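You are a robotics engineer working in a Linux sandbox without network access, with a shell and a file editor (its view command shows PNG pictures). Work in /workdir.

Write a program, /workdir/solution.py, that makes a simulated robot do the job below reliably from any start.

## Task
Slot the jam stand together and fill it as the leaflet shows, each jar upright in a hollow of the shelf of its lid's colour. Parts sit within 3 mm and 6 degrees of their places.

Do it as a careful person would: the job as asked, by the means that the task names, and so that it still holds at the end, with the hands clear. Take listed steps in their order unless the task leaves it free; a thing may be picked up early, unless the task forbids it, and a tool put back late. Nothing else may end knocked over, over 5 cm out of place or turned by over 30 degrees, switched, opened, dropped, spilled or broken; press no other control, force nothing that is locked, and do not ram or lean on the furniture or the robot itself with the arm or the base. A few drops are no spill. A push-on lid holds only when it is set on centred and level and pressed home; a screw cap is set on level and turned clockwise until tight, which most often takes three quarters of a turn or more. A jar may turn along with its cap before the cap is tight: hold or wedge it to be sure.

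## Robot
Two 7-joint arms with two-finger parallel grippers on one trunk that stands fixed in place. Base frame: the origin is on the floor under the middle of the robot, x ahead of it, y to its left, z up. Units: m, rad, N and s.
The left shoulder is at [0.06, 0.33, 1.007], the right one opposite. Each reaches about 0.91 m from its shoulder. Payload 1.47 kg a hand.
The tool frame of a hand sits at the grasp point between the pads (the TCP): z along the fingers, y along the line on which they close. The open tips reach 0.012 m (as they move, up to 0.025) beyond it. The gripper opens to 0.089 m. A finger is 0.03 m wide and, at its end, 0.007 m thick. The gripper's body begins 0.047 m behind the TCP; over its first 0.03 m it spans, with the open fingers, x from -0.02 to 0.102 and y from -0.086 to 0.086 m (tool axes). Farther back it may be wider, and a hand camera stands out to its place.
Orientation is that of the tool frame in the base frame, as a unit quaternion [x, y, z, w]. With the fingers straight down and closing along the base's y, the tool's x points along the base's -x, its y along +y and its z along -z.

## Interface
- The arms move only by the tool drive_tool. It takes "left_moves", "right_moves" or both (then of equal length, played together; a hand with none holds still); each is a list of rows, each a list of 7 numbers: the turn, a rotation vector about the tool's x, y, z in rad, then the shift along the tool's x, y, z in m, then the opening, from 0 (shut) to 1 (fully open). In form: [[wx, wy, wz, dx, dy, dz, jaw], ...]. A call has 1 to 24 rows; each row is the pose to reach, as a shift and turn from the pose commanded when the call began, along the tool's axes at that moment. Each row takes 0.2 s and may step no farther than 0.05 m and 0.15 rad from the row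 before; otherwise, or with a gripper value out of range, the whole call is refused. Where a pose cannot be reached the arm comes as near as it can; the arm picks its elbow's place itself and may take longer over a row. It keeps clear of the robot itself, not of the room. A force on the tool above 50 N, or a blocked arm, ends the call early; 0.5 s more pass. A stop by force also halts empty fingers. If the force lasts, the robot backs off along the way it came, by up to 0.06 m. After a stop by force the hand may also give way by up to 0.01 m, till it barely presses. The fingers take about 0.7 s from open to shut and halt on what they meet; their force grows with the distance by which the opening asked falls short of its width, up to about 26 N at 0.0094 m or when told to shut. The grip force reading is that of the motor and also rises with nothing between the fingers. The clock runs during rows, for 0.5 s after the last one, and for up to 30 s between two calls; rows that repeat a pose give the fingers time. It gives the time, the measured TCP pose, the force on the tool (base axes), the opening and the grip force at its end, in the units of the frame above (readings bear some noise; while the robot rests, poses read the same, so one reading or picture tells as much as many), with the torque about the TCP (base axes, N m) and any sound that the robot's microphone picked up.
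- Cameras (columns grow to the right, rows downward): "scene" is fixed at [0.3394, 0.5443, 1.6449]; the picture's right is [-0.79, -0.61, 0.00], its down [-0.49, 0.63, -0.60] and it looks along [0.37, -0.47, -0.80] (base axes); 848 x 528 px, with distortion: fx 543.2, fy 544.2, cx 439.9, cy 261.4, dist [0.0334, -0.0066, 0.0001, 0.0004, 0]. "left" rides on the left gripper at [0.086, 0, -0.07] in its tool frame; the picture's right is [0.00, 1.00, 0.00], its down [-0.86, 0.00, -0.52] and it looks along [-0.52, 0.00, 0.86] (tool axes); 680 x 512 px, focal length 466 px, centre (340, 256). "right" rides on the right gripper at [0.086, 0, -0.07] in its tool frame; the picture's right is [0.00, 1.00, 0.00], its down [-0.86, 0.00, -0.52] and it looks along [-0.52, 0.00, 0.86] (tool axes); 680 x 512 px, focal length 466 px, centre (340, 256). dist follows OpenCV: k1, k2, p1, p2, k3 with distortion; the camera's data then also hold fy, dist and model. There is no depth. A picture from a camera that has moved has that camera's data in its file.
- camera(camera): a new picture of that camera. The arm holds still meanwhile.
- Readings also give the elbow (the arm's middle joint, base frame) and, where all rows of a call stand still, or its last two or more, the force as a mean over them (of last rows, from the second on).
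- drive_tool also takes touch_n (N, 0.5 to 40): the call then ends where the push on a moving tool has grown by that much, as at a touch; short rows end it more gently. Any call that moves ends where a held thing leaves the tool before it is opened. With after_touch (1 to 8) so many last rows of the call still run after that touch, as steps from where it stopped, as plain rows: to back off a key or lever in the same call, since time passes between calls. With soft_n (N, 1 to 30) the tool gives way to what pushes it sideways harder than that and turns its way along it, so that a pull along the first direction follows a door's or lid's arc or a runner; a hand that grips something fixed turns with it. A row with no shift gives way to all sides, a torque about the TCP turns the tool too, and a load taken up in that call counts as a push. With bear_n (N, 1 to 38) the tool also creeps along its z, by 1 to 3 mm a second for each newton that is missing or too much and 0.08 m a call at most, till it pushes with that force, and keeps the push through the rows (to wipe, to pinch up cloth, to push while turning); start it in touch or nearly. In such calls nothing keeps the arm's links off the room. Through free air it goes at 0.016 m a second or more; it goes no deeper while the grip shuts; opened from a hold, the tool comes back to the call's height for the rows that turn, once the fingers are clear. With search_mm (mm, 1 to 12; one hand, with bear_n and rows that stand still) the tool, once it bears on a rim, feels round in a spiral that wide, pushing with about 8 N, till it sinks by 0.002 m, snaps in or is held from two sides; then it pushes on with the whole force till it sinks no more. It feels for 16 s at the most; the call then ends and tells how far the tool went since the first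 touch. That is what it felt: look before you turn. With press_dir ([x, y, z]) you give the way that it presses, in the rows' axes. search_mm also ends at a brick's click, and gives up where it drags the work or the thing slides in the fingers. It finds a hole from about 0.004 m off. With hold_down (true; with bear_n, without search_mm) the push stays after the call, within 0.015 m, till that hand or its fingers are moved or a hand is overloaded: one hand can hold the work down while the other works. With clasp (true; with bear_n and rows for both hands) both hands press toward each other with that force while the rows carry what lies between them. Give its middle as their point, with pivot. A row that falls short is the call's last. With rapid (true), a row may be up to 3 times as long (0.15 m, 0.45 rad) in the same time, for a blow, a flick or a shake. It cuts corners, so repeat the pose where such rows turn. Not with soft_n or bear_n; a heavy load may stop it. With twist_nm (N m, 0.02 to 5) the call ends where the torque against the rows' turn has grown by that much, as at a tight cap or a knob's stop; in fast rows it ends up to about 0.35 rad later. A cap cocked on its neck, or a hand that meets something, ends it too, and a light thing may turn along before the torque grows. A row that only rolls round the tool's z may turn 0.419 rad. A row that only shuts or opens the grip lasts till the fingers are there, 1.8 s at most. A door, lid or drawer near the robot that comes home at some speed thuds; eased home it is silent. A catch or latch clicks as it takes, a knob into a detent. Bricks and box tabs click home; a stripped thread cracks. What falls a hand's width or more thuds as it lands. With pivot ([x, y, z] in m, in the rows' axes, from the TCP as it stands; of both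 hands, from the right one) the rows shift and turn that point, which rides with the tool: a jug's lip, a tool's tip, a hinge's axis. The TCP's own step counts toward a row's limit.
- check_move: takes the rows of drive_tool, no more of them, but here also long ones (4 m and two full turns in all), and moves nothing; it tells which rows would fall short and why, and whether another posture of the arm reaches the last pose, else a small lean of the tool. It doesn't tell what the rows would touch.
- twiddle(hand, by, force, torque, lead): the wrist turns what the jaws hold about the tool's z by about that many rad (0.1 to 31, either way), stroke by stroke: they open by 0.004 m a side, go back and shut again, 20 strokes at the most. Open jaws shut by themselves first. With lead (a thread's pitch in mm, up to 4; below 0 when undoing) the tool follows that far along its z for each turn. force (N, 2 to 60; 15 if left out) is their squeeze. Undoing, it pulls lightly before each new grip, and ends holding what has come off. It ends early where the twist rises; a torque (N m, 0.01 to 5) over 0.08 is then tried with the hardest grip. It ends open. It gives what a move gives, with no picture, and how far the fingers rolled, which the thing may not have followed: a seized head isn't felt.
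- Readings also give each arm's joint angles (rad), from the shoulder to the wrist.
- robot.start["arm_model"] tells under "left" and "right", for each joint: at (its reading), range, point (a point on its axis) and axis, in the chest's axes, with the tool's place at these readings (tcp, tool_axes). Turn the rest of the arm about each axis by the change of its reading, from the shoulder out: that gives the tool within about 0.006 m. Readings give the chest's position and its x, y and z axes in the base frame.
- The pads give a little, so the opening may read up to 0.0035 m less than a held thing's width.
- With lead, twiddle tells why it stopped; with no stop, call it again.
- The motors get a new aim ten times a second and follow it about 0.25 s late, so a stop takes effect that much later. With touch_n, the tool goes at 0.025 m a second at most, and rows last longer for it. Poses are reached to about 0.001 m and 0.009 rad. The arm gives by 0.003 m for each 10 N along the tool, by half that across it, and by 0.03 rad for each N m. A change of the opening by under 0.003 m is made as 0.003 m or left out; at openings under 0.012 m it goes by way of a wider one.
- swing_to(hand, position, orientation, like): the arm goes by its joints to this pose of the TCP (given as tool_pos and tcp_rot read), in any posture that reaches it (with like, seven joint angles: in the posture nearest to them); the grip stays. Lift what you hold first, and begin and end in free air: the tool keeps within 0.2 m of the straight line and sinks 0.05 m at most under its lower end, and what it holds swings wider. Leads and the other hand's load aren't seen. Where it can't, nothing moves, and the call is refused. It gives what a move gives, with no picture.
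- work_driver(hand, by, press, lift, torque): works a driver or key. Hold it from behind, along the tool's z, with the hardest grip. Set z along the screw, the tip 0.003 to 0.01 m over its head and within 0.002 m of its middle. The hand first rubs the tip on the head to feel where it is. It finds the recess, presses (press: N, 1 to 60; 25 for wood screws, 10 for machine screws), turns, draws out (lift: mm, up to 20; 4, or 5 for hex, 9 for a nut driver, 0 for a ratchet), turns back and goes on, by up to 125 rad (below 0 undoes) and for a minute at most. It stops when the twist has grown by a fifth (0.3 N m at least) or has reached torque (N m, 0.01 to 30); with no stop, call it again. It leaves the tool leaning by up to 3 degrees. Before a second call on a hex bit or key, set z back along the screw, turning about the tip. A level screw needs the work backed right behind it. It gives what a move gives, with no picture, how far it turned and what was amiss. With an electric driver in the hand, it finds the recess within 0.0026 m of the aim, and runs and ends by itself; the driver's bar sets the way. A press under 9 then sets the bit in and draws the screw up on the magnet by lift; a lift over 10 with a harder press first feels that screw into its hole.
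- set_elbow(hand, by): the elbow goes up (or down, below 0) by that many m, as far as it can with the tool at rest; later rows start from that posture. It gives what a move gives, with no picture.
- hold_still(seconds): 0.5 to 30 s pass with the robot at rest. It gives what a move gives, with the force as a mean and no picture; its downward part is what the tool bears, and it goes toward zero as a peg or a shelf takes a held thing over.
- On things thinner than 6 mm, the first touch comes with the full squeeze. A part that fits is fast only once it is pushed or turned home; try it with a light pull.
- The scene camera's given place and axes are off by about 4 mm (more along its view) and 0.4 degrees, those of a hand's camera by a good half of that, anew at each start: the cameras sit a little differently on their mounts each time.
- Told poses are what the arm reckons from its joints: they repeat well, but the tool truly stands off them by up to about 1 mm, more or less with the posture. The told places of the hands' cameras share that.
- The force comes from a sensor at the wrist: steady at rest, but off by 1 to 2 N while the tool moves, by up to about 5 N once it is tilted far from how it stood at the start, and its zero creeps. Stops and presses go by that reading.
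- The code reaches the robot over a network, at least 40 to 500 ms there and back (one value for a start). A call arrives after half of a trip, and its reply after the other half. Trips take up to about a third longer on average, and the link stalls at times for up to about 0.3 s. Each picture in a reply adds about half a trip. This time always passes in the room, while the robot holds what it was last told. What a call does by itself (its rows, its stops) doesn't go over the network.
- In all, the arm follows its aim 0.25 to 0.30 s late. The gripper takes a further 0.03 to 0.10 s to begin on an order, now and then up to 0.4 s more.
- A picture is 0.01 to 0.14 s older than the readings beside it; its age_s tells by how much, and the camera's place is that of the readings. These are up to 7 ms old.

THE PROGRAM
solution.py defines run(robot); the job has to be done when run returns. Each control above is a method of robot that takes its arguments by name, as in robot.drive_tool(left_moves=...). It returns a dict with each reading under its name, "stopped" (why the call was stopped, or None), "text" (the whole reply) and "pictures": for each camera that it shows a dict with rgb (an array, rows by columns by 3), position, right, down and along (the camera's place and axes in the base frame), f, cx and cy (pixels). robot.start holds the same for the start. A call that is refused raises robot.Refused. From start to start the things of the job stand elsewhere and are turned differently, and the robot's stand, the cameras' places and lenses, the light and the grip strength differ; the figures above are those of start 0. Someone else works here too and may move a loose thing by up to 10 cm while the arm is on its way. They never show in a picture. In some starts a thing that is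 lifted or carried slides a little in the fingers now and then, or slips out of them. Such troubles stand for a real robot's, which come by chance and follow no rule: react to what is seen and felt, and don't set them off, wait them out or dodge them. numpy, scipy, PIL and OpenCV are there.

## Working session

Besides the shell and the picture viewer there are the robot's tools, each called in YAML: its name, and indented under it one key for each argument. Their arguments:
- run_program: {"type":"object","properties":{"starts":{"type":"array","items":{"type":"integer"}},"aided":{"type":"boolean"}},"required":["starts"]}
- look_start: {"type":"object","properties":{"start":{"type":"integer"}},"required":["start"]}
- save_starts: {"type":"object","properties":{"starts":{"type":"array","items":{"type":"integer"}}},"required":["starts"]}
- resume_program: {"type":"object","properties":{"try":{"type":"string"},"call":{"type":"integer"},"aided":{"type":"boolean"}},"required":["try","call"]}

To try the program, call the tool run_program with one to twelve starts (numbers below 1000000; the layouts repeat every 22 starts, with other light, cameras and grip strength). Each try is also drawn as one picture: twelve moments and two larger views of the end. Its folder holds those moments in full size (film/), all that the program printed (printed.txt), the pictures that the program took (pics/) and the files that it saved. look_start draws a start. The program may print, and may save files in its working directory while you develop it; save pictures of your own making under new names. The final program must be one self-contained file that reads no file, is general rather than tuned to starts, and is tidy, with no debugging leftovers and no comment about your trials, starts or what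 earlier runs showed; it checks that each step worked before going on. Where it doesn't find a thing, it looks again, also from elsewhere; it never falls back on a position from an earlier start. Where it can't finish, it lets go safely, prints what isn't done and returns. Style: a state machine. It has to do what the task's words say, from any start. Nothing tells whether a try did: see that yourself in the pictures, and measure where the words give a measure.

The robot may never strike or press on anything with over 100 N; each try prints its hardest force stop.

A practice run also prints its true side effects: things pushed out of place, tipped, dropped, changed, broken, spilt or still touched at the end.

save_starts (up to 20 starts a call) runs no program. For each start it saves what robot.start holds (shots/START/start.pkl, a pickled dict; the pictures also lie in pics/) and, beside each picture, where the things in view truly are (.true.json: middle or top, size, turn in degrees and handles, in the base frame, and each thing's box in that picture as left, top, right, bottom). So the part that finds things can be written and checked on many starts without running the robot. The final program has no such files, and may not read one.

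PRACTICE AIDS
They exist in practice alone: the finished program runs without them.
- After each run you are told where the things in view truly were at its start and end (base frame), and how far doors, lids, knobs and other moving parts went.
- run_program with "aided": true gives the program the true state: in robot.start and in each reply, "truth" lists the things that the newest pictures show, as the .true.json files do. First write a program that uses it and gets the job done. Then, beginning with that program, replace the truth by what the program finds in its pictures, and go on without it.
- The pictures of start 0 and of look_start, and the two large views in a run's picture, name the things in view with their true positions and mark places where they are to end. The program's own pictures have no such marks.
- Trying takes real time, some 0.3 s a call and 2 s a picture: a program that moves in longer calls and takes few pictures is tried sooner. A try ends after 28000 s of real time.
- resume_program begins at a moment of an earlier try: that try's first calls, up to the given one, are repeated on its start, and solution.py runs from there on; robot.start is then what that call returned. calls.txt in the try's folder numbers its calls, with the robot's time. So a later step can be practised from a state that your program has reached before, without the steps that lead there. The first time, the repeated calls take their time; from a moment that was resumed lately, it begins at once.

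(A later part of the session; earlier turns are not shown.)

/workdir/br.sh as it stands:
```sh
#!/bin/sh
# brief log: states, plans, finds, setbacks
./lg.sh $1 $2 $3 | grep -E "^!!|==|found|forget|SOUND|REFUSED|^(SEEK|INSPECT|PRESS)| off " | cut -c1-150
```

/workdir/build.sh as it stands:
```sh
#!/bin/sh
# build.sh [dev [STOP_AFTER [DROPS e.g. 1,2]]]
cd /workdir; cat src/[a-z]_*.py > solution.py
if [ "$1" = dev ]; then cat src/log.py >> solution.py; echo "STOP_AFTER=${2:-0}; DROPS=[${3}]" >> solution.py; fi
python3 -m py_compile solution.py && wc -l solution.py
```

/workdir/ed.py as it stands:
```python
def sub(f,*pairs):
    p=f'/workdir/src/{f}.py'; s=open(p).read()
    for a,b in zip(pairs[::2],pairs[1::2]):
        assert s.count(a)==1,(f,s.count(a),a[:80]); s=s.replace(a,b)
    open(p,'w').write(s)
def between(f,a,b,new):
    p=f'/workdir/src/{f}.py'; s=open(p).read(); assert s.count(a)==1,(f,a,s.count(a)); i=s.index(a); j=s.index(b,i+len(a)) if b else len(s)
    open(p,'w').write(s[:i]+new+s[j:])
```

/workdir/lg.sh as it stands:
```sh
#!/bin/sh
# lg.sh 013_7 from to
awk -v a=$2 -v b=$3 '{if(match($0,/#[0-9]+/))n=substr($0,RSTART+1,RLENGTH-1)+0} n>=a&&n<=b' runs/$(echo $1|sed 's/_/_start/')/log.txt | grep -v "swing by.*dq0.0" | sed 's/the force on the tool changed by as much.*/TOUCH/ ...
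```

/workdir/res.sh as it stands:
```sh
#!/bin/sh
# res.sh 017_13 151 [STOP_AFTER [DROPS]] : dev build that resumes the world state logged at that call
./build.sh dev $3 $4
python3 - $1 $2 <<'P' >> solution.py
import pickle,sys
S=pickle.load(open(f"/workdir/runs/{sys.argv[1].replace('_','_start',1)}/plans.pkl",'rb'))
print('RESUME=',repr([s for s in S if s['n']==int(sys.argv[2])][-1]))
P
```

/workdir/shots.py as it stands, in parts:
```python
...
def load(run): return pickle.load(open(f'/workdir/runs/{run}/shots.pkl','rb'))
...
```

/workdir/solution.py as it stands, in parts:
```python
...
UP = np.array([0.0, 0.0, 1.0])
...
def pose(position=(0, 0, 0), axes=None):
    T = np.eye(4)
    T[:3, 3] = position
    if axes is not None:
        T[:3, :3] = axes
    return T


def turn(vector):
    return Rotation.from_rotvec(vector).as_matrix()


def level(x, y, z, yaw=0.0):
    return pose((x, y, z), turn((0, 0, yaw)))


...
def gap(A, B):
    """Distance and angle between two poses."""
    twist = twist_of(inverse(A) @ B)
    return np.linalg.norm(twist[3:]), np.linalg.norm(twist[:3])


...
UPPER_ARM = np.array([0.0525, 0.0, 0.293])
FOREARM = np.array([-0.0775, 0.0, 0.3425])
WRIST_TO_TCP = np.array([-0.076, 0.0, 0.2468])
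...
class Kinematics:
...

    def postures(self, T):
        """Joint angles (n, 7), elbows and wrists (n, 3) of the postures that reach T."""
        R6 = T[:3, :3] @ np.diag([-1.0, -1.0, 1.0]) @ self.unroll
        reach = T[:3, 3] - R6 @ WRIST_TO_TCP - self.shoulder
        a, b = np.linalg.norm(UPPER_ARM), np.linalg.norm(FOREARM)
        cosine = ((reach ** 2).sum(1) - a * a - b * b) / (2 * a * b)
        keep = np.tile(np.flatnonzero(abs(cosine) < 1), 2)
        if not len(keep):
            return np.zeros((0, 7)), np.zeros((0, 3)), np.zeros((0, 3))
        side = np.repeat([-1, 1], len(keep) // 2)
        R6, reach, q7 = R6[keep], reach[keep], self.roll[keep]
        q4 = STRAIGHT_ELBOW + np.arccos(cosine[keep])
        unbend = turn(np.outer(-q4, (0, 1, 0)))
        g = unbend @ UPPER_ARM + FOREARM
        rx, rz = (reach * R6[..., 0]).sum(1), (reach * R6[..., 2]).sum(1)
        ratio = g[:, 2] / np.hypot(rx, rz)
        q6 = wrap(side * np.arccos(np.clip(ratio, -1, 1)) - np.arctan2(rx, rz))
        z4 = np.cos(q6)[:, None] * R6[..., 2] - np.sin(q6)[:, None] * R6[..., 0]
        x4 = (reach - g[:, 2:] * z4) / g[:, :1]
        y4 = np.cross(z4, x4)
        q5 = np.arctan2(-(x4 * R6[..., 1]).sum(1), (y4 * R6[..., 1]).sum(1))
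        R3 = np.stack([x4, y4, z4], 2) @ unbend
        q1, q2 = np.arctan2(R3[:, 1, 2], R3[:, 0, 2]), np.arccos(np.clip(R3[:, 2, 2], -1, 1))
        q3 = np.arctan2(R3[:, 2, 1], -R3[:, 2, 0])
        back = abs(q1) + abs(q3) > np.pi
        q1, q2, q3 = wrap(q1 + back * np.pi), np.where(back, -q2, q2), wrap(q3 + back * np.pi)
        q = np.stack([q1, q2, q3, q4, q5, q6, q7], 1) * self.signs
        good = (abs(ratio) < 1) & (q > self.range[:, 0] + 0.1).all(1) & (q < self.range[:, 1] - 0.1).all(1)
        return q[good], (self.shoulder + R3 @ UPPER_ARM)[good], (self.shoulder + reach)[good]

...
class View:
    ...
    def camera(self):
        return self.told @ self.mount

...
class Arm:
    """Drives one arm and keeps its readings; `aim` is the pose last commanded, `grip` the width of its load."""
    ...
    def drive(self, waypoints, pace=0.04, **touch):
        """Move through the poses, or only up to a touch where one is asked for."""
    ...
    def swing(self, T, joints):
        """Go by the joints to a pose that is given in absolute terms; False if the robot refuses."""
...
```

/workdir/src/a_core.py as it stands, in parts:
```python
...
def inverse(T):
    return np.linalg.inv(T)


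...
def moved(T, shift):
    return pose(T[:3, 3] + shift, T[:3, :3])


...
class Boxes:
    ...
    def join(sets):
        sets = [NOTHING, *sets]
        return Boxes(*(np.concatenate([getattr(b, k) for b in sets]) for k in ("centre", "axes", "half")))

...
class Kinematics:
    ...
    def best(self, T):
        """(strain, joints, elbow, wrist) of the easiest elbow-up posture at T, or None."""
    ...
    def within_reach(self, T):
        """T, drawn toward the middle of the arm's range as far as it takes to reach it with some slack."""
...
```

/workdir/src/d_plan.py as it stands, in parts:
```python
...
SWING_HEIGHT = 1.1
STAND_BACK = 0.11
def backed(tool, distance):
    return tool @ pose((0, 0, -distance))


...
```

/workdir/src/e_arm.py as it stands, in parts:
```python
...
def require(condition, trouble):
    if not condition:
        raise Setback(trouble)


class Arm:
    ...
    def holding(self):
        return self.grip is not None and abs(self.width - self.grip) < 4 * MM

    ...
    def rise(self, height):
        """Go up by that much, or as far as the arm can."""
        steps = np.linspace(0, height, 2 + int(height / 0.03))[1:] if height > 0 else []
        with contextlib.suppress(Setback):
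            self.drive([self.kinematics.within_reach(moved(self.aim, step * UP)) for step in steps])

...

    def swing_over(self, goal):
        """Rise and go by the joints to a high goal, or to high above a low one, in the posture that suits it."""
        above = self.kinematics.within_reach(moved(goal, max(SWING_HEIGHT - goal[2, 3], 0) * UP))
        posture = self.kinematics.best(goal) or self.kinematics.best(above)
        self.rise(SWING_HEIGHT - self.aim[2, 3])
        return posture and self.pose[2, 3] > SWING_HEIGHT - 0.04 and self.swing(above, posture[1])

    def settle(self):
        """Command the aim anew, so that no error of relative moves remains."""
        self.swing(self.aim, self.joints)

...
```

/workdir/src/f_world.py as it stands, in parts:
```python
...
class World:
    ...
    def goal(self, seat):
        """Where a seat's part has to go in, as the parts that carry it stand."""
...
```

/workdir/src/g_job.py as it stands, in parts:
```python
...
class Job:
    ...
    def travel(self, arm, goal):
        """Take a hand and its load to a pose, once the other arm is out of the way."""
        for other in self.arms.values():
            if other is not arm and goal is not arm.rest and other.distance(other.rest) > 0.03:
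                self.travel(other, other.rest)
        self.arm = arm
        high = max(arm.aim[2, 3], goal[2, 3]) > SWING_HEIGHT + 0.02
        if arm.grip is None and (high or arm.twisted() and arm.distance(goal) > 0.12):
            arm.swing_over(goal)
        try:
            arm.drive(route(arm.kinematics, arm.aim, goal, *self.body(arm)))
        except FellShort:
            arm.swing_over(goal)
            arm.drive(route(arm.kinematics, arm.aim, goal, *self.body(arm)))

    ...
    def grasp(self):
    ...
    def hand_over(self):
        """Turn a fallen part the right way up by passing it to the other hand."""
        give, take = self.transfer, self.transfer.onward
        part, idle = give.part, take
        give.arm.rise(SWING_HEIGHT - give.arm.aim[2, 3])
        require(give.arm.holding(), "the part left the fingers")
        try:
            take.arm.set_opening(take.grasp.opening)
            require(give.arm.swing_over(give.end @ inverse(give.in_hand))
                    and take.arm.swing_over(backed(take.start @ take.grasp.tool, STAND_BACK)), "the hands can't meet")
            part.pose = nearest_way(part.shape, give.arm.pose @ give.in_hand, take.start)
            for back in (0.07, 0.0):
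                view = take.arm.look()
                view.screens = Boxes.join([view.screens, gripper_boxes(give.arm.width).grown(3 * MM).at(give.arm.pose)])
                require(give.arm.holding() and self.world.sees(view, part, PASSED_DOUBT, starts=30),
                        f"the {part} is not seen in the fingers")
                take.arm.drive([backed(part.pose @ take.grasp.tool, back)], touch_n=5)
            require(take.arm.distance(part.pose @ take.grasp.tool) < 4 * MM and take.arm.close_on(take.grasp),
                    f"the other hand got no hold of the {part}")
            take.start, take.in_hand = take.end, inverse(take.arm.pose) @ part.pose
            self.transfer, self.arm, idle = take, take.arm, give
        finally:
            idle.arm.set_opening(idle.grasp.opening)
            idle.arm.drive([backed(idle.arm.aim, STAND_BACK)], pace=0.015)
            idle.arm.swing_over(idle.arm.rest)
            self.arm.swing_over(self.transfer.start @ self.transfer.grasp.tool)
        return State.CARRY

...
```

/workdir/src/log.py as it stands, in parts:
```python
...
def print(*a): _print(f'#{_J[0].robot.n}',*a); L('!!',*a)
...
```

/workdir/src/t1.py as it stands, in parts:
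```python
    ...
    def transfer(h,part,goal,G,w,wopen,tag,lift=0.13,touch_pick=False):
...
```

```bash
cd /workdir && python3 - <<'E'
exec(open('/workdir/ed.py').read())
sub('a_core','''    def postures(self, T):
''','''    def tool_at(self, joints):
        links = [(0, 0, 0), (0, 0, 0), UPPER_ARM, FOREARM, (0, 0, 0), WRIST_TO_TCP, (0, 0, 0)]
        T = pose(self.shoulder)
        for k, (angle, link) in enumerate(zip(joints * self.signs, links)):
            T = T @ pose(axes=turn((0, angle, 0) if k % 2 else angle * UP)) @ pose(link)
        return T @ level(0, 0, 0, np.pi)

    def postures(self, T):
''')
E
./build.sh && cat >> solution.py <<'E'

def run(robot):
    np.set_printoptions(precision=2,suppress=True)
    robot.start['pictures']={c:robot.camera(camera=c)['pictures'][c] for c in ('left','right')}
    a=Arm(robot,'left'); K=a.kinematics; a.opening=0.048
    A=a.pose.copy(); qa=np.array(a.joints); print(gap(K.tool_at(qa),A))
    print('settle',a.swing(A,qa))
    qb=np.array([ 0.34,0.43,0.04,1.18,0.27,1.34,-1.])
    for s in (.1,.25,.5,.75,1):
        q=qa+s*(qb-qa); ok=a.swing(K.tool_at(q),q); print(s,ok,ok and a.swing(A,qa))
    a.drive([K.tool_at(qa+s*(qb-qa)) for s in np.linspace(0,1,20)]); print(np.array(a.joints),a.width)
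    print('settle',a.swing(a.aim,a.joints))
E
```

```text
1919 solution.py
```

resume_program:
  try: "020_start13"
  call: 180
  aided: true

```text
start 13: the program ran to its end; ended at 374 s after 14 calls; force stops 0; side effects: rack shelf blueberry is still touched; picture: runs/022_start13/film.png
truly, at the start (base frame, m): slate foot middle [0.634, 0.011, 0.76], turned -77.0 degrees; stepped side middle [0.603, 0.249, 0.815], turned -75.0 degrees; stepped side middle [0.615, 0.206, 0.815], turned -75.0 degrees; red jar shelf middle [0.559, 0.411, 0.768], turned 15.0 degrees; red jam jar middle [0.619, -0.171, 0.776], turned -77.0 degrees; red jam jar middle [0.698, -0.272, 0.776], turned -117.0 degrees; red jam jar middle [0.737, -0.203, 0.776], turned -157.0 degrees; orange jar shelf middle [0.535, 0.496, 0.768], turned 15.0 degrees; orange jam jar middle [0.632, -0.228, 0.776], turned -37.0 degrees; orange jam jar middle [0.672, -0.159, 0.776], turned -77.0 degrees; orange jam jar middle [0.751, -0.259, 0.776], turned -117.0 degrees; purple jar shelf middle [0.582, 0.326, 0.768], turned 15.0 degrees; purple jam jar middle [0.646, -0.284, 0.776], turned 3.0 degrees; purple jam jar middle [0.685, -0.215, 0.776], turned -37.0 degrees; purple jam jar middle [0.724, -0.146, 0.776], turned -77.0 degrees; copper hopper middle [0.315, -0.806, 0.773], turned 148.0 degrees
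truly, at the end (base frame, m): slate foot middle [0.634, 0.011, 0.76], turned -77.0 degrees; stepped side middle [0.656, -0.083, 0.817], turned -77.0 degrees; stepped side middle [0.612, 0.105, 0.816], turned -77.0 degrees; red jar shelf middle [0.559, 0.411, 0.768], turned 15.0 degrees; red jam jar middle [0.619, -0.171, 0.776], turned -77.0 degrees; red jam jar middle [0.698, -0.272, 0.776], turned -117.0 degrees; red jam jar middle [0.737, -0.203, 0.776], turned -157.0 degrees; orange jar shelf middle [0.535, 0.496, 0.768], turned 15.0 degrees; orange jam jar middle [0.632, -0.228, 0.776], turned -37.0 degrees; orange jam jar middle [0.672, -0.159, 0.776], turned -77.0 degrees; orange jam jar middle [0.751, -0.259, 0.776], turned -117.0 degrees; purple jar shelf middle [0.632, 0.038, 1.076], turned -77.0 degrees; purple jam jar middle [0.646, -0.284, 0.776], turned 3.0 degrees; purple jam jar middle [0.685, -0.215, 0.776], turned -37.0 degrees; purple jam jar middle [0.724, -0.146, 0.776], turned -77.0 degrees; leaflet middle [0.884, 0.16, 0.883], turned -78.0 degrees
(np.float64(0.00044508942163988996), np.float64(0.0017653496062845517))
settle True
0.1 True True
0.25 True True
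0.5 True True
0.75 False False
1 False False
[ 0.04  0.46  0.48  1.19  0.06  1.31 -0.89] 0.058
settle True
```

```bash
cd /workdir && python3 - <<'E'
exec(open('/workdir/ed.py').read())
between('e_arm','    def swing_over(self, goal):','    def settle(self):','''    def high_above(self, goal):
        return self.kinematics.within_reach(moved(goal, max(SWING_HEIGHT - goal[2, 3], 0) * UP))

    def swing_over(self, goal):
        """Rise and go by the joints to a high goal, or to high above a low one, in the posture that suits it."""
        above = self.high_above(goal)
        posture = self.kinematics.best(goal) or self.kinematics.best(above)
        self.rise(SWING_HEIGHT - self.aim[2, 3])
        return posture and self.pose[2, 3] > SWING_HEIGHT - 0.04 and self.swing(above, posture[1])

    def turn_over(self, goal):
        """Swing over; where the robot refuses, go there in rows that turn the joints evenly."""
        if not self.swing_over(goal):
            posture = self.kinematics.best(self.high_above(goal))
            require(posture, "the place is out of reach")
            self.drive([self.high_above(self.kinematics.tool_at(joints))
                        for joints in np.linspace(self.joints, posture[1], 20)])

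''')
sub('g_job','''        except FellShort:
            arm.swing_over(goal)
''','''        except FellShort:
            arm.turn_over(goal)
''','''            require(give.arm.swing_over(give.end @ inverse(give.in_hand))
                    and take.arm.swing_over(backed(take.start @ take.grasp.tool, STAND_BACK)), "the hands can't meet")
''','''            give.arm.turn_over(give.end @ inverse(give.in_hand))
            take.arm.turn_over(backed(take.start @ take.grasp.tool, STAND_BACK))
''','''            idle.arm.swing_over(idle.arm.rest)
            self.arm.swing_over(self.transfer.start @ self.transfer.grasp.tool)
''','''            idle.arm.turn_over(idle.arm.rest)
            self.arm.turn_over(self.transfer.start @ self.transfer.grasp.tool)
''','''        give.arm.rise(SWING_HEIGHT - give.arm.aim[2, 3])
        require(give.arm.holding(), "the part left the fingers")
''','''        give.arm.rise(SWING_HEIGHT - give.arm.aim[2, 3])
        require(give.arm.holding(), "the part left the fingers")
''')
E
./res.sh 017_13 151 3
```

```text
2030 solution.py
```

resume_program:
  try: "017_start13"
  call: 151
  aided: true

```text
start 13: the program ran to its end; ended at 410 s after 59 calls; force stops 0; side effects: none; picture: runs/023_start13/film.png
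truly, at the start (base frame, m): slate foot middle [0.634, 0.011, 0.76], turned -77.0 degrees; stepped side middle [0.603, 0.249, 0.815], turned -75.0 degrees; stepped side middle [0.615, 0.206, 0.815], turned -75.0 degrees; red jar shelf middle [0.559, 0.411, 0.768], turned 15.0 degrees; red jam jar middle [0.619, -0.171, 0.776], turned -77.0 degrees; red jam jar middle [0.698, -0.272, 0.776], turned -117.0 degrees; red jam jar middle [0.737, -0.203, 0.776], turned -157.0 degrees; orange jar shelf middle [0.535, 0.496, 0.768], turned 15.0 degrees; orange jam jar middle [0.632, -0.228, 0.776], turned -37.0 degrees; orange jam jar middle [0.672, -0.159, 0.776], turned -77.0 degrees; orange jam jar middle [0.751, -0.259, 0.776], turned -117.0 degrees; purple jar shelf middle [0.582, 0.326, 0.768], turned 15.0 degrees; purple jam jar middle [0.646, -0.284, 0.776], turned 3.0 degrees; purple jam jar middle [0.685, -0.215, 0.776], turned -37.0 degrees; purple jam jar middle [0.724, -0.146, 0.776], turned -77.0 degrees; copper hopper middle [0.315, -0.806, 0.773], turned 148.0 degrees
truly, at the end (base frame, m): slate foot middle [0.634, 0.011, 0.76], turned -77.0 degrees; stepped side middle [0.656, -0.082, 0.817], turned -77.0 degrees; stepped side middle [0.612, 0.104, 0.817], turned -77.0 degrees; red jar shelf middle [0.559, 0.411, 0.768], turned 15.0 degrees; red jam jar middle [0.619, -0.171, 0.776], turned -77.0 degrees; red jam jar middle [0.698, -0.272, 0.776], turned -117.0 degrees; red jam jar middle [0.737, -0.203, 0.776], turned -157.0 degrees; orange jar shelf middle [0.535, 0.496, 0.768], turned 15.0 degrees; orange jam jar middle [0.632, -0.228, 0.776], turned -37.0 degrees; orange jam jar middle [0.672, -0.159, 0.776], turned -77.0 degrees; orange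 jam jar middle [0.751, -0.259, 0.776], turned -117.0 degrees; purple jar shelf middle [0.694, 0.024, 0.867], turned -77.0 degrees; purple jam jar middle [0.646, -0.284, 0.776], turned 3.0 degrees; purple jam jar middle [0.685, -0.215, 0.776], turned -37.0 degrees; purple jam jar middle [0.724, -0.146, 0.776], turned -77.0 degrees
#56 Not done: still to be put in: orange shelf, red shelf, purple jar, purple jar, purple jar, orange jar, orange jar, orange jar, red jar, red jar, red jar
#57 t 409.0 MB 170
```

```bash
cd /workdir && ./res.sh 016_13 96 2; python3 -c "
import pickle
for r in ('016_start10','017_start21','017_start10'): print([s['n'] for s in pickle.load(open(f'runs/{r}/plans.pkl','rb'))][:16])"; ./br.sh 017_21 300 460 | tail -8; ./br.sh 017_10 100 170 | tail -8
```

```text
2030 solution.py
[43, 65, 245, 424]
[33, 62, 86, 113, 139, 176, 201, 240, 263, 304, 324, 350, 443, 468, 558, 648]
[33, 62, 87, 111, 208, 345, 431]
SEEK #381 t807
SEEK #389 t830
SEEK #399 t857
SEEK #409 t883
SEEK #421 t910
SEEK #429 t932
SEEK #436 t955
  == purple jar right cost 1.5 lean 10 at[-2.1 -0.0 -0.3] w38 from[616.1 -386.2 796.4] to[687.4 -211.7 907.7] 
  == purple shelf right cost 0.6 lean 30 at[-2.5 0.0 17.3] w58 from[731.3 61.3 771.8] to[722.2 -238.9 872.7] 
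!! CARRY: the part left the fingers
     forget purple shelf [719.1 -198.3 932.5]
SEEK #124 t237
SEEK #132 t254
SEEK #141 t303
SEEK #148 t347
SEEK #160 t401
```

resume_program:
  try: "016_start13"
  call: 96
  aided: true

```text
start 13: the program ran to its end; ended at 338 s after 48 calls; force stops 0; side effects: none; picture: runs/024_start13/film.png
truly, at the start (base frame, m): slate foot middle [0.634, 0.011, 0.76], turned -77.0 degrees; stepped side middle [0.603, 0.249, 0.815], turned -75.0 degrees; stepped side middle [0.615, 0.206, 0.815], turned -75.0 degrees; red jar shelf middle [0.559, 0.411, 0.768], turned 15.0 degrees; red jam jar middle [0.619, -0.171, 0.776], turned -77.0 degrees; red jam jar middle [0.698, -0.272, 0.776], turned -117.0 degrees; red jam jar middle [0.737, -0.203, 0.776], turned -157.0 degrees; orange jar shelf middle [0.535, 0.496, 0.768], turned 15.0 degrees; orange jam jar middle [0.632, -0.228, 0.776], turned -37.0 degrees; orange jam jar middle [0.672, -0.159, 0.776], turned -77.0 degrees; orange jam jar middle [0.751, -0.259, 0.776], turned -117.0 degrees; purple jar shelf middle [0.582, 0.326, 0.768], turned 15.0 degrees; purple jam jar middle [0.646, -0.284, 0.776], turned 3.0 degrees; purple jam jar middle [0.685, -0.215, 0.776], turned -37.0 degrees; purple jam jar middle [0.724, -0.146, 0.776], turned -77.0 degrees; copper hopper middle [0.315, -0.806, 0.773], turned 148.0 degrees
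truly, at the end (base frame, m): slate foot middle [0.634, 0.011, 0.76], turned -77.0 degrees; stepped side middle [0.612, 0.105, 0.817], turned -77.0 degrees; stepped side middle [0.656, -0.082, 0.817], turned -77.0 degrees; red jar shelf middle [0.559, 0.411, 0.768], turned 15.0 degrees; red jam jar middle [0.619, -0.171, 0.776], turned -77.0 degrees; red jam jar middle [0.698, -0.272, 0.776], turned -117.0 degrees; red jam jar middle [0.737, -0.203, 0.776], turned -157.0 degrees; orange jar shelf middle [0.535, 0.496, 0.768], turned 15.0 degrees; orange jam jar middle [0.632, -0.228, 0.776], turned -37.0 degrees; orange jam jar middle [0.672, -0.159, 0.776], turned -77.0 degrees; orange jam jar middle [0.751, -0.259, 0.776], turned -117.0 degrees; purple jar shelf middle [0.582, 0.326, 0.768], turned 15.0 degrees; purple jam jar middle [0.646, -0.284, 0.776], turned 3.0 degrees; purple jam jar middle [0.685, -0.215, 0.776], turned -37.0 degrees; purple jam jar middle [0.724, -0.146, 0.776], turned -77.0 degrees
#45 Not done: still to be put in: purple shelf, orange shelf, red shelf, purple jar, purple jar, purple jar, orange jar, orange jar, orange jar, red jar, red jar, red jar
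#46 t 337.4 MB 131
```

```bash
cd /workdir; ./build.sh dev 0 6,8,9,11,12,14
```

```text
2030 solution.py
```

run_program:
  starts: [22,24,25,27,29]
  aided: true

```text
start 22: the program ran to its end; ended at 652 s after 305 calls; force stops 0; side effects: none; picture: runs/025_start22/film.png
truly, at the start (base frame, m): slate foot middle [0.741, -0.071, 0.76], turned -13.0 degrees; stepped side middle [0.715, 0.163, 0.815], turned -99.0 degrees; stepped side middle [0.709, 0.119, 0.815], turned -99.0 degrees; red jar shelf middle [0.741, 0.329, 0.768], turned -9.0 degrees; red jam jar middle [0.632, -0.265, 0.776], turned -94.0 degrees; red jam jar middle [0.678, -0.384, 0.776], turned -134.0 degrees; red jam jar middle [0.736, -0.33, 0.776], turned -174.0 degrees; orange jar shelf middle [0.754, 0.416, 0.768], turned -9.0 degrees; orange jam jar middle [0.628, -0.323, 0.776], turned -54.0 degrees; orange jam jar middle [0.686, -0.268, 0.776], turned -94.0 degrees; orange jam jar middle [0.732, -0.388, 0.776], turned -134.0 degrees; purple jar shelf middle [0.727, 0.242, 0.768], turned -9.0 degrees; purple jam jar middle [0.625, -0.381, 0.776], turned -14.0 degrees; purple jam jar middle [0.682, -0.326, 0.776], turned -54.0 degrees; purple jam jar middle [0.746, -0.265, 0.776], turned -77.0 degrees; rimmed jar board middle [0.682, -0.326, 0.756], turned -94.0 degrees
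truly, at the end (base frame, m): slate foot middle [0.741, -0.071, 0.76], turned -13.0 degrees; stepped side middle [0.834, -0.093, 0.816], turned -13.0 degrees; stepped side middle [0.648, -0.05, 0.817], turned -13.0 degrees; red jar shelf middle [0.727, -0.131, 0.812], turned -13.0 degrees; red jam jar middle [0.632, -0.265, 0.776], turned -94.0 degrees; red jam jar middle [0.679, -0.384, 0.776], turned -134.0 degrees; red jam jar middle [0.736, -0.33, 0.776], turned -174.0 degrees; orange jar shelf middle [0.741, -0.071, 0.84], turned -13.0 degrees; orange jam jar middle [0.629, -0.322, 0.776], turned -54.0 degrees; orange jam jar middle [0.686, -0.268, 0.776], turned -94.0 degrees; orange jam jar middle [0.732, -0.388, 0.776], turned -134.0 degrees; purple jar shelf middle [0.755, -0.012, 0.867], turned -13.0 degrees; purple jam jar middle [0.812, -0.025, 0.887], turned -27.0 degrees; purple jam jar middle [0.756, -0.012, 0.887], turned -37.0 degrees; purple jam jar middle [0.873, -0.199, 0.769], turned 35.0 degrees
#223 CARRY: the part left the fingers
#304 Not done: still to be put in: purple jar, orange jar, orange jar, orange jar, red jar, red jar, red jar
#305 t 651.5 MB 418

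start 24: the program ran to its end; ended at 582 s after 299 calls; force stops 0; side effects: none; picture: runs/025_start24/film.png
truly, at the start (base frame, m): slate foot middle [0.404, -0.063, 0.76], turned -81.0 degrees; stepped side middle [0.342, 0.152, 0.815], turned -92.0 degrees; stepped side middle [0.34, 0.107, 0.815], turned -92.0 degrees; red jar shelf middle [0.347, 0.32, 0.768], turned -2.0 degrees; red jam jar middle [0.287, -0.256, 0.776], turned -89.0 degrees; red jam jar middle [0.343, -0.371, 0.776], turned -129.0 degrees; red jam jar middle [0.396, -0.312, 0.776], turned -169.0 degrees; orange jar shelf middle [0.349, 0.408, 0.768], turned -2.0 degrees; orange jam jar middle [0.288, -0.314, 0.776], turned -49.0 degrees; orange jam jar middle [0.341, -0.255, 0.776], turned -89.0 degrees; orange jam jar middle [0.397, -0.37, 0.776], turned -129.0 degrees; purple jar shelf middle [0.344, 0.232, 0.768], turned -2.0 degrees; purple jam jar middle [0.289, -0.372, 0.776], turned -9.0 degrees; purple jam jar middle [0.342, -0.313, 0.776], turned -49.0 degrees; purple jam jar middle [0.395, -0.254, 0.776], turned -89.0 degrees; rimmed jar board middle [0.342, -0.313, 0.756], turned -89.0 degrees
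truly, at the end (base frame, m): slate foot middle [0.404, -0.063, 0.76], turned -82.0 degrees; stepped side middle [0.418, -0.158, 0.816], turned -82.0 degrees; stepped side middle [0.39, 0.032, 0.817], turned -82.0 degrees; red jar shelf middle [0.344, -0.072, 0.812], turned -81.0 degrees; red jam jar middle [0.287, -0.256, 0.776], turned -89.0 degrees; red jam jar middle [0.343, -0.371, 0.776], turned -129.0 degrees; red jam jar middle [0.396, -0.312, 0.776], turned -169.0 degrees; orange jar shelf middle [0.404, -0.063, 0.839], turned -81.0 degrees; orange jam jar middle [0.288, -0.314, 0.776], turned -49.0 degrees; orange jam jar middle [0.341, -0.255, 0.776], turned -89.0 degrees; orange jam jar middle [0.397, -0.369, 0.776], turned -129.0 degrees; purple jar shelf middle [0.465, -0.054, 0.867], turned -81.0 degrees; purple jam jar middle [0.456, 0.002, 0.887], turned -15.0 degrees; purple jam jar middle [0.474, -0.112, 0.887], turned -160.0 degrees; purple jam jar middle [0.401, -0.201, 0.776], turned -124.0 degrees
#210 CARRY: the part left the fingers
#298 Not done: still to be put in: purple jar, orange jar, orange jar, orange jar, red jar, red jar, red jar
#299 t 581.9 MB 447

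start 25: the program ran to its end; ended at 927 s after 468 calls; force stops 0; side effects: none; picture: runs/025_start25/film.png
truly, at the start (base frame, m): slate foot middle [0.621, -0.042, 0.76], turned -82.0 degrees; stepped side middle [0.562, 0.169, 0.815], turned -82.0 degrees; stepped side middle [0.568, 0.125, 0.815], turned -82.0 degrees; red jar shelf middle [0.539, 0.336, 0.768], turned 8.0 degrees; red jam jar middle [0.606, -0.229, 0.776], turned -90.0 degrees; red jam jar middle [0.661, -0.344, 0.776], turned -130.0 degrees; red jam jar middle [0.715, -0.286, 0.776], turned -170.0 degrees; orange jar shelf middle [0.527, 0.423, 0.768], turned 8.0 degrees; orange jam jar middle [0.607, -0.287, 0.776], turned -50.0 degrees; orange jam jar middle [0.66, -0.228, 0.776], turned -90.0 degrees; orange jam jar middle [0.721, -0.351, 0.776], turned 76.0 degrees; purple jar shelf middle [0.551, 0.249, 0.768], turned 8.0 degrees; purple jam jar middle [0.607, -0.345, 0.776], turned -10.0 degrees; purple jam jar middle [0.661, -0.286, 0.776], turned -50.0 degrees; purple jam jar middle [0.714, -0.228, 0.776], turned -90.0 degrees; rimmed jar board middle [0.661, -0.286, 0.756], turned -89.0 degrees
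truly, at the end (base frame, m): slate foot middle [0.621, -0.042, 0.76], turned -82.0 degrees; stepped side middle [0.635, -0.137, 0.816], turned -82.0 degrees; stepped side middle [0.607, 0.053, 0.816], turned -81.0 degrees; red jar shelf middle [0.56, -0.051, 0.811], turned -82.0 degrees; red jam jar middle [0.606, -0.229, 0.776], turned -90.0 degrees; red jam jar middle [0.662, -0.344, 0.776], turned -130.0 degrees; red jam jar middle [0.715, -0.286, 0.776], turned -170.0 degrees; orange jar shelf middle [0.621, -0.042, 0.839], turned 99.0 degrees; orange jam jar middle [0.621, -0.042, 0.859], turned -161.0 degrees; orange jam jar middle [0.63, -0.1, 0.859], turned -113.0 degrees; orange jam jar middle [0.636, -0.173, 0.777], turned 153.0 degrees; purple jar shelf middle [0.681, -0.033, 0.867], turned -82.0 degrees; purple jam jar middle [0.681, -0.033, 0.887], turned 28.0 degrees; purple jam jar middle [0.673, 0.023, 0.887], turned 4.0 degrees; purple jam jar middle [0.69, -0.091, 0.887], turned -94.0 degrees
#226 press [('2.3', 'purple shelf', -1)]
#253 CARRY: the part left the fingers
#321 CARRY: the part left the fingers
#366 CARRY: the part left the fingers
#467 Not done: still to be put in: orange jar, red jar, red jar, red jar
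#468 t 926.9 MB 461

start 27: the program ran to its end; ended at 2061 s after 879 calls; force stops 0; side effects: jam strawberry1 broken; spilled 24 ml or g; rack shelf apricot was dropped, not set down; jam blueberry2 was dropped, not set down; jam apricot2 was dropped, not set down; jam apricot1 was dropped, not set down; picture: runs/025_start27/film.png
truly, at the start (base frame, m): slate foot middle [0.656, -0.126, 0.76], turned 166.0 degrees; stepped side middle [0.709, 0.089, 0.815], turned -94.0 degrees; stepped side middle [0.706, 0.044, 0.815], turned -94.0 degrees; red jar shelf middle [0.72, 0.257, 0.768], turned -4.0 degrees; red jam jar middle [0.596, -0.315, 0.776], turned -92.0 degrees; red jam jar middle [0.647, -0.433, 0.776], turned -132.0 degrees; red jam jar middle [0.702, -0.376, 0.776], turned -172.0 degrees; orange jar shelf middle [0.726, 0.344, 0.768], turned -4.0 degrees; orange jam jar middle [0.594, -0.373, 0.776], turned -52.0 degrees; orange jam jar middle [0.65, -0.317, 0.776], turned -92.0 degrees; orange jam jar middle [0.701, -0.434, 0.776], turned -132.0 degrees; purple jar shelf middle [0.714, 0.169, 0.768], turned -4.0 degrees; purple jam jar middle [0.593, -0.431, 0.776], turned -12.0 degrees; purple jam jar middle [0.648, -0.375, 0.776], turned -52.0 degrees; purple jam jar middle [0.704, -0.318, 0.776], turned -92.0 degrees; copper hopper middle [0.14, -0.848, 0.773], turned 133.0 degrees
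truly, at the end (base frame, m): slate foot middle [0.656, -0.126, 0.76], turned 166.0 degrees; stepped side middle [0.564, -0.103, 0.817], turned 166.0 degrees; stepped side middle [0.75, -0.15, 0.817], turned 166.0 degrees; red jar shelf middle [0.672, -0.067, 0.811], turned -14.0 degrees; red jam jar middle [0.672, -0.068, 0.831], turned 14.0 degrees; red jam jar middle [-5.619, 6.523, -59.98], turned 173.0 degrees; red jam jar middle [0.728, -0.081, 0.831], turned -110.0 degrees; orange jar shelf middle [0.658, -0.127, 0.839], turned 166.0 degrees; orange jam jar middle [0.658, -0.127, 0.859], turned -126.0 degrees; orange jam jar middle [0.714, -0.14, 0.859], turned 93.0 degrees; orange jam jar middle [0.602, -0.113, 0.859], turned -131.0 degrees; purple jar shelf middle [0.642, -0.185, 0.867], turned -14.0 degrees; purple jam jar middle [0.699, -0.2, 0.887], turned -26.0 degrees; purple jam jar middle [0.643, -0.185, 0.887], turned -80.0 degrees; purple jam jar middle [0.587, -0.171, 0.887], turned -104.0 degrees
#144 CARRY: the part left the fingers
#236 press [('1.9', 'purple shelf', -1)]
#260 press [('1.6', 'purple shelf', -3)]
#276 press [('2.0', 'purple shelf', -1)]
#311 CARRY: the part left the fingers
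#380 CARRY: the part left the fingers
#425 CARRY: the part left the fingers
#510 CARRY: the part left the fingers
#570 CARRY: the part left the fingers
#640 CARRY: the part left the fingers
#878 Not done: still to be put in: red jar
#879 t 2060.7 MB 461

start 29: the program ran to its end; ended at 1372 s after 470 calls; force stops 0; side effects: none; picture: runs/025_start29/film.png
truly, at the start (base frame, m): slate foot middle [0.609, 0.018, 0.76], turned -78.0 degrees; stepped side middle [0.563, 0.256, 0.815], turned -88.0 degrees; stepped side middle [0.565, 0.211, 0.815], turned -88.0 degrees; red jar shelf middle [0.556, 0.423, 0.768], turned 2.0 degrees; red jam jar middle [0.572, -0.167, 0.776], turned -77.0 degrees; red jam jar middle [0.652, -0.267, 0.776], turned -117.0 degrees; red jam jar middle [0.691, -0.198, 0.776], turned -157.0 degrees; orange jar shelf middle [0.553, 0.511, 0.768], turned 2.0 degrees; orange jam jar middle [0.586, -0.223, 0.776], turned -37.0 degrees; orange jam jar middle [0.625, -0.155, 0.776], turned -77.0 degrees; orange jam jar middle [0.704, -0.255, 0.776], turned -117.0 degrees; purple jar shelf middle [0.56, 0.336, 0.768], turned 2.0 degrees; purple jam jar middle [0.599, -0.28, 0.776], turned 3.0 degrees; purple jam jar middle [0.638, -0.211, 0.776], turned -37.0 degrees; purple jam jar middle [0.678, -0.142, 0.776], turned -77.0 degrees; ribbed parts board middle [0.558, 0.373, 0.759], turned -88.0 degrees
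truly, at the end (base frame, m): slate foot middle [0.609, 0.018, 0.76], turned -78.0 degrees; stepped side middle [0.59, 0.112, 0.816], turned -78.0 degrees; stepped side middle [0.629, -0.076, 0.816], turned -78.0 degrees; red jar shelf middle [0.55, 0.006, 0.811], turned 102.0 degrees; red jam jar middle [0.572, -0.167, 0.776], turned -77.0 degrees; red jam jar middle [0.652, -0.267, 0.776], turned -117.0 degrees; red jam jar middle [0.691, -0.198, 0.776], turned -157.0 degrees; orange jar shelf middle [0.61, 0.018, 0.839], turned 102.0 degrees; orange jam jar middle [0.586, -0.223, 0.776], turned -37.0 degrees; orange jam jar middle [0.625, -0.155, 0.776], turned -77.0 degrees; orange jam jar middle [0.704, -0.255, 0.776], turned -117.0 degrees; purple jar shelf middle [0.669, 0.031, 0.867], turned -78.0 degrees; purple jam jar middle [0.616, -0.024, 0.861], turned 27.0 degrees; purple jam jar middle [0.669, 0.031, 0.887], turned -24.0 degrees; purple jam jar middle [0.657, 0.087, 0.887], turned 176.0 degrees; copper hopper middle [0.301, -0.792, 0.773], turned 148.0 degrees
#204 CARRY: the part left the fingers
#469 Not done: still to be put in: purple jar, orange jar, orange jar, orange jar, red jar, red jar, red jar
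#470 t 1371.1 MB 460
```

```bash
cd /workdir; ./lg.sh 025_27 132 150 | cut -c1-200; ./br.sh 025_27 150 880 | grep -v "^SEEK\| off" | cut -c1-130
```

```text
  #132 t236 r n5  at[330.0 -579.8 1150.2] err[0.0 0.2 0.2] F[0.1 -0.1 0.4] w89.0  
  #133 t240 l swing by[375.9 -234.9 -49.9] dq1.6 off0.4 
  #134 t245 l n16  at[726.6 344.5 899.4] err[0.5 0.3 0.1] F[-0.5 -0.2 0.1] w85.8  [0.5 0.9 -0.6 1.1 -0.3 1.3 1.8]
  #136 pic 31 left
     fit shelf n213 s0.99 d[0.0 -0.1 -2.3 0.4 -0.5 0.3]
  #137 t248 l n9  at[726.4 343.9 811.4] err[-0.2 0.2 -0.1] F[-0.6 -0.5 0.5] w85.8  [0.5 1.1 -0.6 1.2 -0.3 1.1 1.9]
  #138 pic 32 left
     fit shelf n178 s0.98 d[-0.0 0.1 -0.2 -0.0 0.1 0.0]
GRASP #138 t248
  #139 t251 l n2 T3 at[727.0 343.9 787.4] err[0.5 0.1 2.6] F[-0.9 0.0 1.6] w85.8  TOUCH
  #140 t252 l n1  at[726.6 344.0 789.7] err[0.1 0.2 -0.1] F[-0.8 0.0 0.5] w85.8  
  #141 t253 l n2  at[726.5 344.0 790.0] err[-0.0 0.2 0.2] F[-0.3 0.1 0.6] w77.4  
  #142 pic 33 left
     fit shelf n133 s0.96 d[-0.0 -0.0 -2.8 -0.0 0.1 0.4]
  #143 t255 l n1  at[726.7 343.8 809.8] err[0.2 -0.0 -0.0] F[0.0 -0.5 -0.3] w77.4  
CARRY #143 t255
  #144 t258 l n51  at[717.4 279.4 920.6] err[58.5 400.0 -0.1] F[-0.5 0.1 0.0] w69.1  the held thing left the tool; the command [0.7 0.6 -0.6 1.6 -0.6 0.9 1.7]
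!! CARRY: the part left the fingers
RECOVER #144 t258
  #145 t260 l n2  at[717.5 279.5 920.7] err[0.3 -0.2 0.0] F[-0.6 0.2 0.2] w69.1  
  #146 t261 l n3  at[717.0 278.7 999.9] err[-0.2 -1.0 -0.8] F[-0.1 0.2 -0.5] w69.1  
     forget orange shelf [717.7 279.8 904.0]
SEEK #146 t261
  #147 t265 l n17  at[630.3 164.7 993.6] err[0.3 -0.3 -0.9] F[-0.2 -0.3 0.3] w89.0  [0.9 0.1 -0.5 2.0 -1.1 0.7 1.0]
  #148 pic 34 left
  #149 t269 l n14  at[568.7 309.1 981.7] err[-0.1 -1.4 0.1] F[-0.8 -0.2 0.0] w89.0  [1.2 -0.4 -1.2 2.3 -2.7 0.1 2.4]
  #150 pic 35 left
     found orange shelf at[715.0 300.8 780.8] z[0.7 10.8 99.4]
  == orange shelf left cost 1.0 lean 45 at[0.0 0.5 16.5] w79 from[715.0 300.8 780.8] to[657.5 -125.9 844.1] 
INSPECT #181 t353
  == red shelf left cost 0.9 lean 45 at[-0.0 -0.5 16.5] w79 from[720.5 258.2 772.2] to[672.3 -66.6 816.3] 
INSPECT #224 t427
PRESS #236 t450
!! press [('1.9', 'purple shelf', -1)]
INSPECT #248 t476
PRESS #260 t498
!! press [('1.6', 'purple shelf', -3)]
INSPECT #268 t517
PRESS #276 t531
!! press [('2.0', 'purple shelf', -1)]
INSPECT #288 t557
  == purple jar right cost 0.6 lean 20 at[-4.1 -0.0 -0.8] w38 from[704.8 -318.4 797.0] to[586.4 -170.9 908.3] 
  #311 SOUND ['heard: thud']
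!! CARRY: the part left the fingers
     forget purple jar [704.6 -317.6 968.8]
     found purple jar at[708.6 -314.7 797.0] z[-4.2 -0.5 99.9]
  == purple jar right cost 0.4 lean 10 at[-2.1 -0.0 -0.3] w38 from[708.5 -314.8 797.2] to[586.2 -170.5 907.9] 
  == purple jar right cost 0.6 lean 10 at[-2.1 -0.0 -0.3] w38 from[593.8 -430.5 797.1] to[699.1 -199.1 908.6] 
  == purple jar right cost 0.7 lean 10 at[-2.1 -0.0 -0.3] w38 from[648.6 -374.6 797.3] to[643.0 -185.2 908.6] 
!! CARRY: the part left the fingers
     forget purple jar [648.3 -374.9 917.7]
     found purple jar at[644.8 -364.7 797.5] z[0.3 -0.2 100.0]
  == purple jar right cost 1.5 lean 10 at[-2.1 -0.0 -0.3] w38 from[644.8 -364.7 797.6] to[642.9 -184.7 907.8] 
  == orange jar right cost 0.4 lean 10 at[-2.1 -0.0 -0.3] w38 from[650.5 -316.9 797.3] to[714.3 -140.3 880.2] 
  #425 SOUND ['heard: thud']
!! CARRY: the part left the fingers
     forget orange jar [663.2 -281.1 969.7]
     found orange jar at[635.2 -379.3 773.4] z[-32.6 -94.5 0.0]
  == orange jar right cost 5.0 lean 90 at[-17.9 0.0 -21.0] w42 from[635.2 -379.3 773.5] to[559.8 -111.5 1163.6] PASS lean 50 at[-9
  == orange jar right cost 0.8 lean 10 at[-2.1 -0.0 -0.3] w38 from[594.8 -373.1 797.1] to[657.6 -127.0 880.0] 
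  == orange jar right cost 1.1 lean 10 at[-2.1 -0.0 -0.3] w38 from[701.6 -434.4 797.0] to[601.3 -112.6 880.2] 
  #510 SOUND ['heard: thud']
!! CARRY: the part left the fingers
     forget orange jar [676.8 -358.6 970.6]
     found orange jar at[731.4 -471.4 783.1] z[70.3 -66.2 26.0]
  == orange jar right cost 4.1 lean 110 at[-16.8 -0.0 -33.1] w38 from[731.4 -471.6 782.9] to[562.0 -104.0 1156.7] PASS lean 40 at[
  == red jar right cost 0.4 lean 20 at[-4.1 -0.0 -0.8] w38 from[703.1 -374.9 797.1] to[728.1 -81.6 852.0] 
!! CARRY: the part left the fingers
     forget red jar [703.4 -374.3 896.8]
     found red jar at[705.7 -376.5 797.1] z[-0.7 0.3 100.0]
  == red jar right cost 0.4 lean 10 at[-2.1 -0.0 -0.3] w38 from[705.7 -376.5 797.0] to[727.5 -80.0 851.4] 
  == red jar right cost 0.7 lean 10 at[-2.1 -0.0 -0.3] w38 from[596.2 -314.6 797.0] to[671.7 -66.4 852.2] 
  == red jar right cost 0.7 lean 10 at[-2.1 -0.0 -0.3] w38 from[641.4 -434.2 797.1] to[615.6 -52.5 851.9] 
  #640 SOUND ['heard: thud']
!! CARRY: the part left the fingers
  #641 SOUND ['heard: crash']
     forget red jar [629.9 -255.6 971.6]
  #800 REFUSED swing_to it found no way there; nothing moved
!! Not done: still to be put in: red jar
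!! t 2060.7 MB 461
```

```bash
cd /workdir && cat > tmp/span.py <<'E'
import glob,re,sys
for f in sorted(glob.glob('runs/01[5-8]_*/log.txt')+glob.glob('runs/02[5-9]_*/log.txt')):
    txt=open(f).read()
    for m in re.finditer(r'== (\w+) shelf (\w+) cost \S+ lean (\d+) at\S+ \S+ \S+ w(79|10|16)(.*?)(?=\n(?:RELEASE|RECOVER)|\Z)',txt,re.S):
        b=m.group(5)
        if 'CARRY' not in b: continue
        g,c=b.split('GRASP')[1].split('CARRY',1)
        ws=re.findall(r' w(\d+\.\d)',g)[-2:]+re.findall(r' w(\d+\.\d)',c)
        fits=re.findall(r'fit shelf n\d+ s\S+ d\[(.*?)\]',g+c)
        print(f[5:-8].replace('start',''),m.group(1)[0],m.group(3),m.group(4),ws[0],ws[2],ws[-1],'|'.join(' '.join(x.split()[i] for i in(0,1,5)) for x in fits[:3]),'LOST' if '!!' in c else '', 'inj' if 'injected' in c else '')
E
python3 tmp/span.py | grep -v inj | sort -k4,4 -k3,3
```

```text
018_0 o 30 10 10.1 10.1 10.1 -0.1 -0.1 0.1|-5.5 0.6 -0.0|-1.6 0.8 -0.5  
025_22 o 30 10 9.9 9.9 9.9 -0.1 -0.5 -0.0|-1.4 2.8 0.1|-2.2 0.3 0.2  
018_0 r 45 10 9.7 9.7 9.7 -0.1 0.1 -0.1|-3.8 4.4 0.3|0.0 -1.4 0.1  
025_22 r 45 10 9.9 9.9 9.9 -0.0 -0.8 0.2|3.5 -0.5 0.4|0.7 2.0 0.5  
025_24 r 0 16 15.6 15.6 15.6 0.0 -0.1 -0.0|-2.8 -2.8 -0.0|-3.4 3.0 0.2  
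015_12 r 20 79 78.8 69.1 69.1 0.1 -0.1 0.3 LOST 
018_8 r 20 79 78.8 78.8 78.8 0.1 0.0 0.2|18.3 0.2 0.1|1.8 -1.7 -1.6  
015_11 o 30 79 78.4 78.4 77.5 -0.1 -0.2 0.1|-3.8 -2.3 -0.4|-3.4 -0.2 -0.3  
015_11 r 30 79 78.4 78.4 78.0 -0.1 0.2 0.2|0.8 1.8 -0.2|0.6 -1.0 -0.3  
015_12 o 30 79 78.1 78.1 77.8 -0.0 -0.3 0.2|0.9 -3.5 -0.1|0.1 -1.4 -0.2  
015_12 r 30 79 78.1 78.1 77.8 0.1 0.1 0.1|-3.8 0.5 0.2|11.4 -1.8 -0.1  
015_16 o 30 79 78.1 77.7 77.2 0.0 -0.1 0.1|-14.6 -1.4 -1.1|-17.8 2.4 -0.0  
015_16 r 30 79 78.3 78.3 78.3 0.0 -0.4 0.3|7.2 -2.7 -0.0|11.5 1.4 0.2  
015_18 o 30 79 78.3 78.3 78.0 0.2 0.0 0.2|9.5 2.4 0.2|-10.3 -1.4 -0.5  
015_18 r 30 79 78.3 78.3 78.0 0.1 0.2 0.3|12.0 2.7 0.2|8.4 1.7 0.0  
015_20 o 30 79 78.1 77.7 77.2 0.1 -0.1 -0.0|-28.7 -3.4 -0.6|-16.4 -0.4 -0.0  
015_20 p 30 79 78.1 77.2 63.1 0.1 0.1 0.2|2.2 -8.2 -2.1|-193.2 -1.3 -2.5 LOST 
015_4 o 30 79 78.4 78.1 78.1 -0.0 -0.1 0.1|1.1 -2.3 0.0|-0.1 0.2 0.1  
015_4 r 30 79 78.1 78.1 78.1 -0.1 -0.1 0.2|-3.8 -1.6 0.4|-2.0 0.4 -0.4  
015_6 o 30 79 78.0 78.0 77.6 -0.0 0.0 0.4|-2.4 0.5 -0.0|-2.5 0.5 -0.5  
015_6 r 30 79 78.4 78.0 77.6 -0.0 0.2 0.3|1.3 2.7 0.2|-1.6 2.3 0.2  
015_9 o 30 79 78.4 78.4 78.4 -0.0 -0.3 -0.0|-1.2 0.4 -0.3|-1.0 0.8 0.2  
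015_9 r 30 79 78.0 78.0 78.0 -0.0 -0.2 0.1|-0.2 2.4 0.3|-1.3 -1.5 0.2  
017_14 o 30 79 78.0 77.7 77.1 -0.1 -0.3 0.4|-19.5 -2.0 0.1|-20.2 0.1 0.1  
017_17 o 30 79 78.5 78.5 78.5 0.0 0.2 0.1|1.4 -0.1 -0.1|0.8 0.2 0.2  
017_17 r 30 79 78.5 78.5 78.5 -0.0 -0.0 0.3 LOST 
017_21 o 30 79 78.4 78.4 78.1 0.1 -0.3 0.1|0.7 0.2 -0.3|0.6 -0.0 0.0  
017_21 r 30 79 78.1 78.1 77.5 -0.0 -0.1 0.1|2.8 2.4 0.2|1.0 0.4 -0.1  
018_1 o 30 79 78.0 78.0 78.0 -0.0 0.3 0.1|-2.8 -0.5 0.1|-0.5 2.7 0.1  
018_1 r 30 79 78.0 77.5 77.2 0.2 0.2 0.2|-32.3 0.3 -0.8|-16.7 1.4 -0.4  
018_10 o 30 79 78.5 78.5 77.3 0.1 0.2 -0.1|5.0 -0.6 0.4|-1.7 0.9 -0.6  
018_10 r 30 79 78.7 78.0 76.8 -0.1 -0.1 0.2|32.6 -2.1 -1.3|16.9 0.4 0.3  
018_13 o 30 79 77.9 77.9 77.9 -0.0 -0.0 0.4|-0.6 1.8 -0.1|-0.3 -0.1 -0.6  
018_13 r 30 79 77.9 77.9 77.9 -0.1 -0.3 0.2|2.2 0.5 -0.1|-0.8 -1.4 0.2  
018_14 o 30 79 77.7 77.7 77.1 -0.0 -0.2 0.3|-19.0 -3.7 0.1|-11.0 0.4 -0.1  
018_14 r 30 79 78.0 78.0 77.7 -0.0 -0.1 0.3|-1.1 -0.6 0.2|-0.7 0.2 -0.2  
018_15 o 30 79 77.9 77.9 77.5 0.1 0.0 0.2|6.4 1.1 0.1|3.4 1.0 -0.1  
018_15 r 30 79 77.9 77.9 77.5 -0.0 0.1 0.4|-6.0 0.1 -0.2|-3.1 0.1 -0.1  
018_17 o 30 79 78.0 78.0 78.0 0.0 -0.1 0.2|-3.3 -1.6 -0.2|0.1 -0.1 0.2  
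018_17 r 30 79 78.5 78.5 78.5 -0.0 -0.1 0.1|4.3 -2.3 -0.0|1.9 0.4 0.3  
018_19 o 30 79 78.0 78.0 78.0 -0.0 -0.1 0.3|-4.2 0.3 0.0|-1.2 -1.4 0.2  
018_19 r 30 79 78.0 78.0 78.0 -0.0 -0.3 0.1|0.0 -2.0 0.4|-1.1 1.0 -0.1  
018_21 o 30 79 78.4 78.4 77.2 -0.0 0.2 -0.2|-8.6 0.6 -0.2|-3.2 -2.1 0.1  
018_21 r 30 79 78.4 78.1 77.2 0.0 -0.1 0.1|-16.7 -5.9 -0.5|-17.8 -1.0 -0.5  
018_8 o 30 79 78.0 78.0 78.0 0.1 -0.1 0.2|0.8 1.0 -0.3|1.0 -0.5 0.3  
025_24 o 30 79 77.9 77.9 77.9 -0.1 -0.6 0.2|-5.4 -2.1 0.1|-2.3 0.2 0.1  
025_25 o 30 79 78.0 78.0 77.6 0.0 -0.4 0.1|-0.5 -1.7 0.4|0.9 2.2 0.1  
025_25 r 30 79 78.0 78.0 78.0 -0.0 -0.0 0.2|0.3 -0.4 0.1|-2.2 -1.2 -0.1  
025_29 o 30 79 78.1 78.1 77.6 -0.0 -0.3 0.3|-7.8 0.0 -0.0|-4.6 -1.8 -0.2  
025_29 r 30 79 78.4 77.6 76.8 -0.0 -0.3 0.1|-9.9 -0.3 -0.6|-131.6 -1.3 -1.1  
015_20 r 45 79 77.2 76.8 76.3 0.0 -0.2 0.1|8.7 0.2 -1.5|8.5 -0.2 0.1  
015_9 p 45 79 78.0 77.7 76.6 0.0 -0.0 0.2|0.3 0.2 -0.3|-1.2 0.4 -0.4  
025_27 o 45 79 77.4 69.1 69.1 -0.0 -0.0 0.4 LOST 
025_27 o 45 79 77.4 77.4 77.1 0.4 -0.8 0.4|3.8 -0.1 0.0|2.1 -0.1 -0.5  
025_27 r 45 79 77.4 77.4 77.1 0.0 -0.0 0.1|-1.5 1.0 0.5|-0.2 0.5 -0.5  
```

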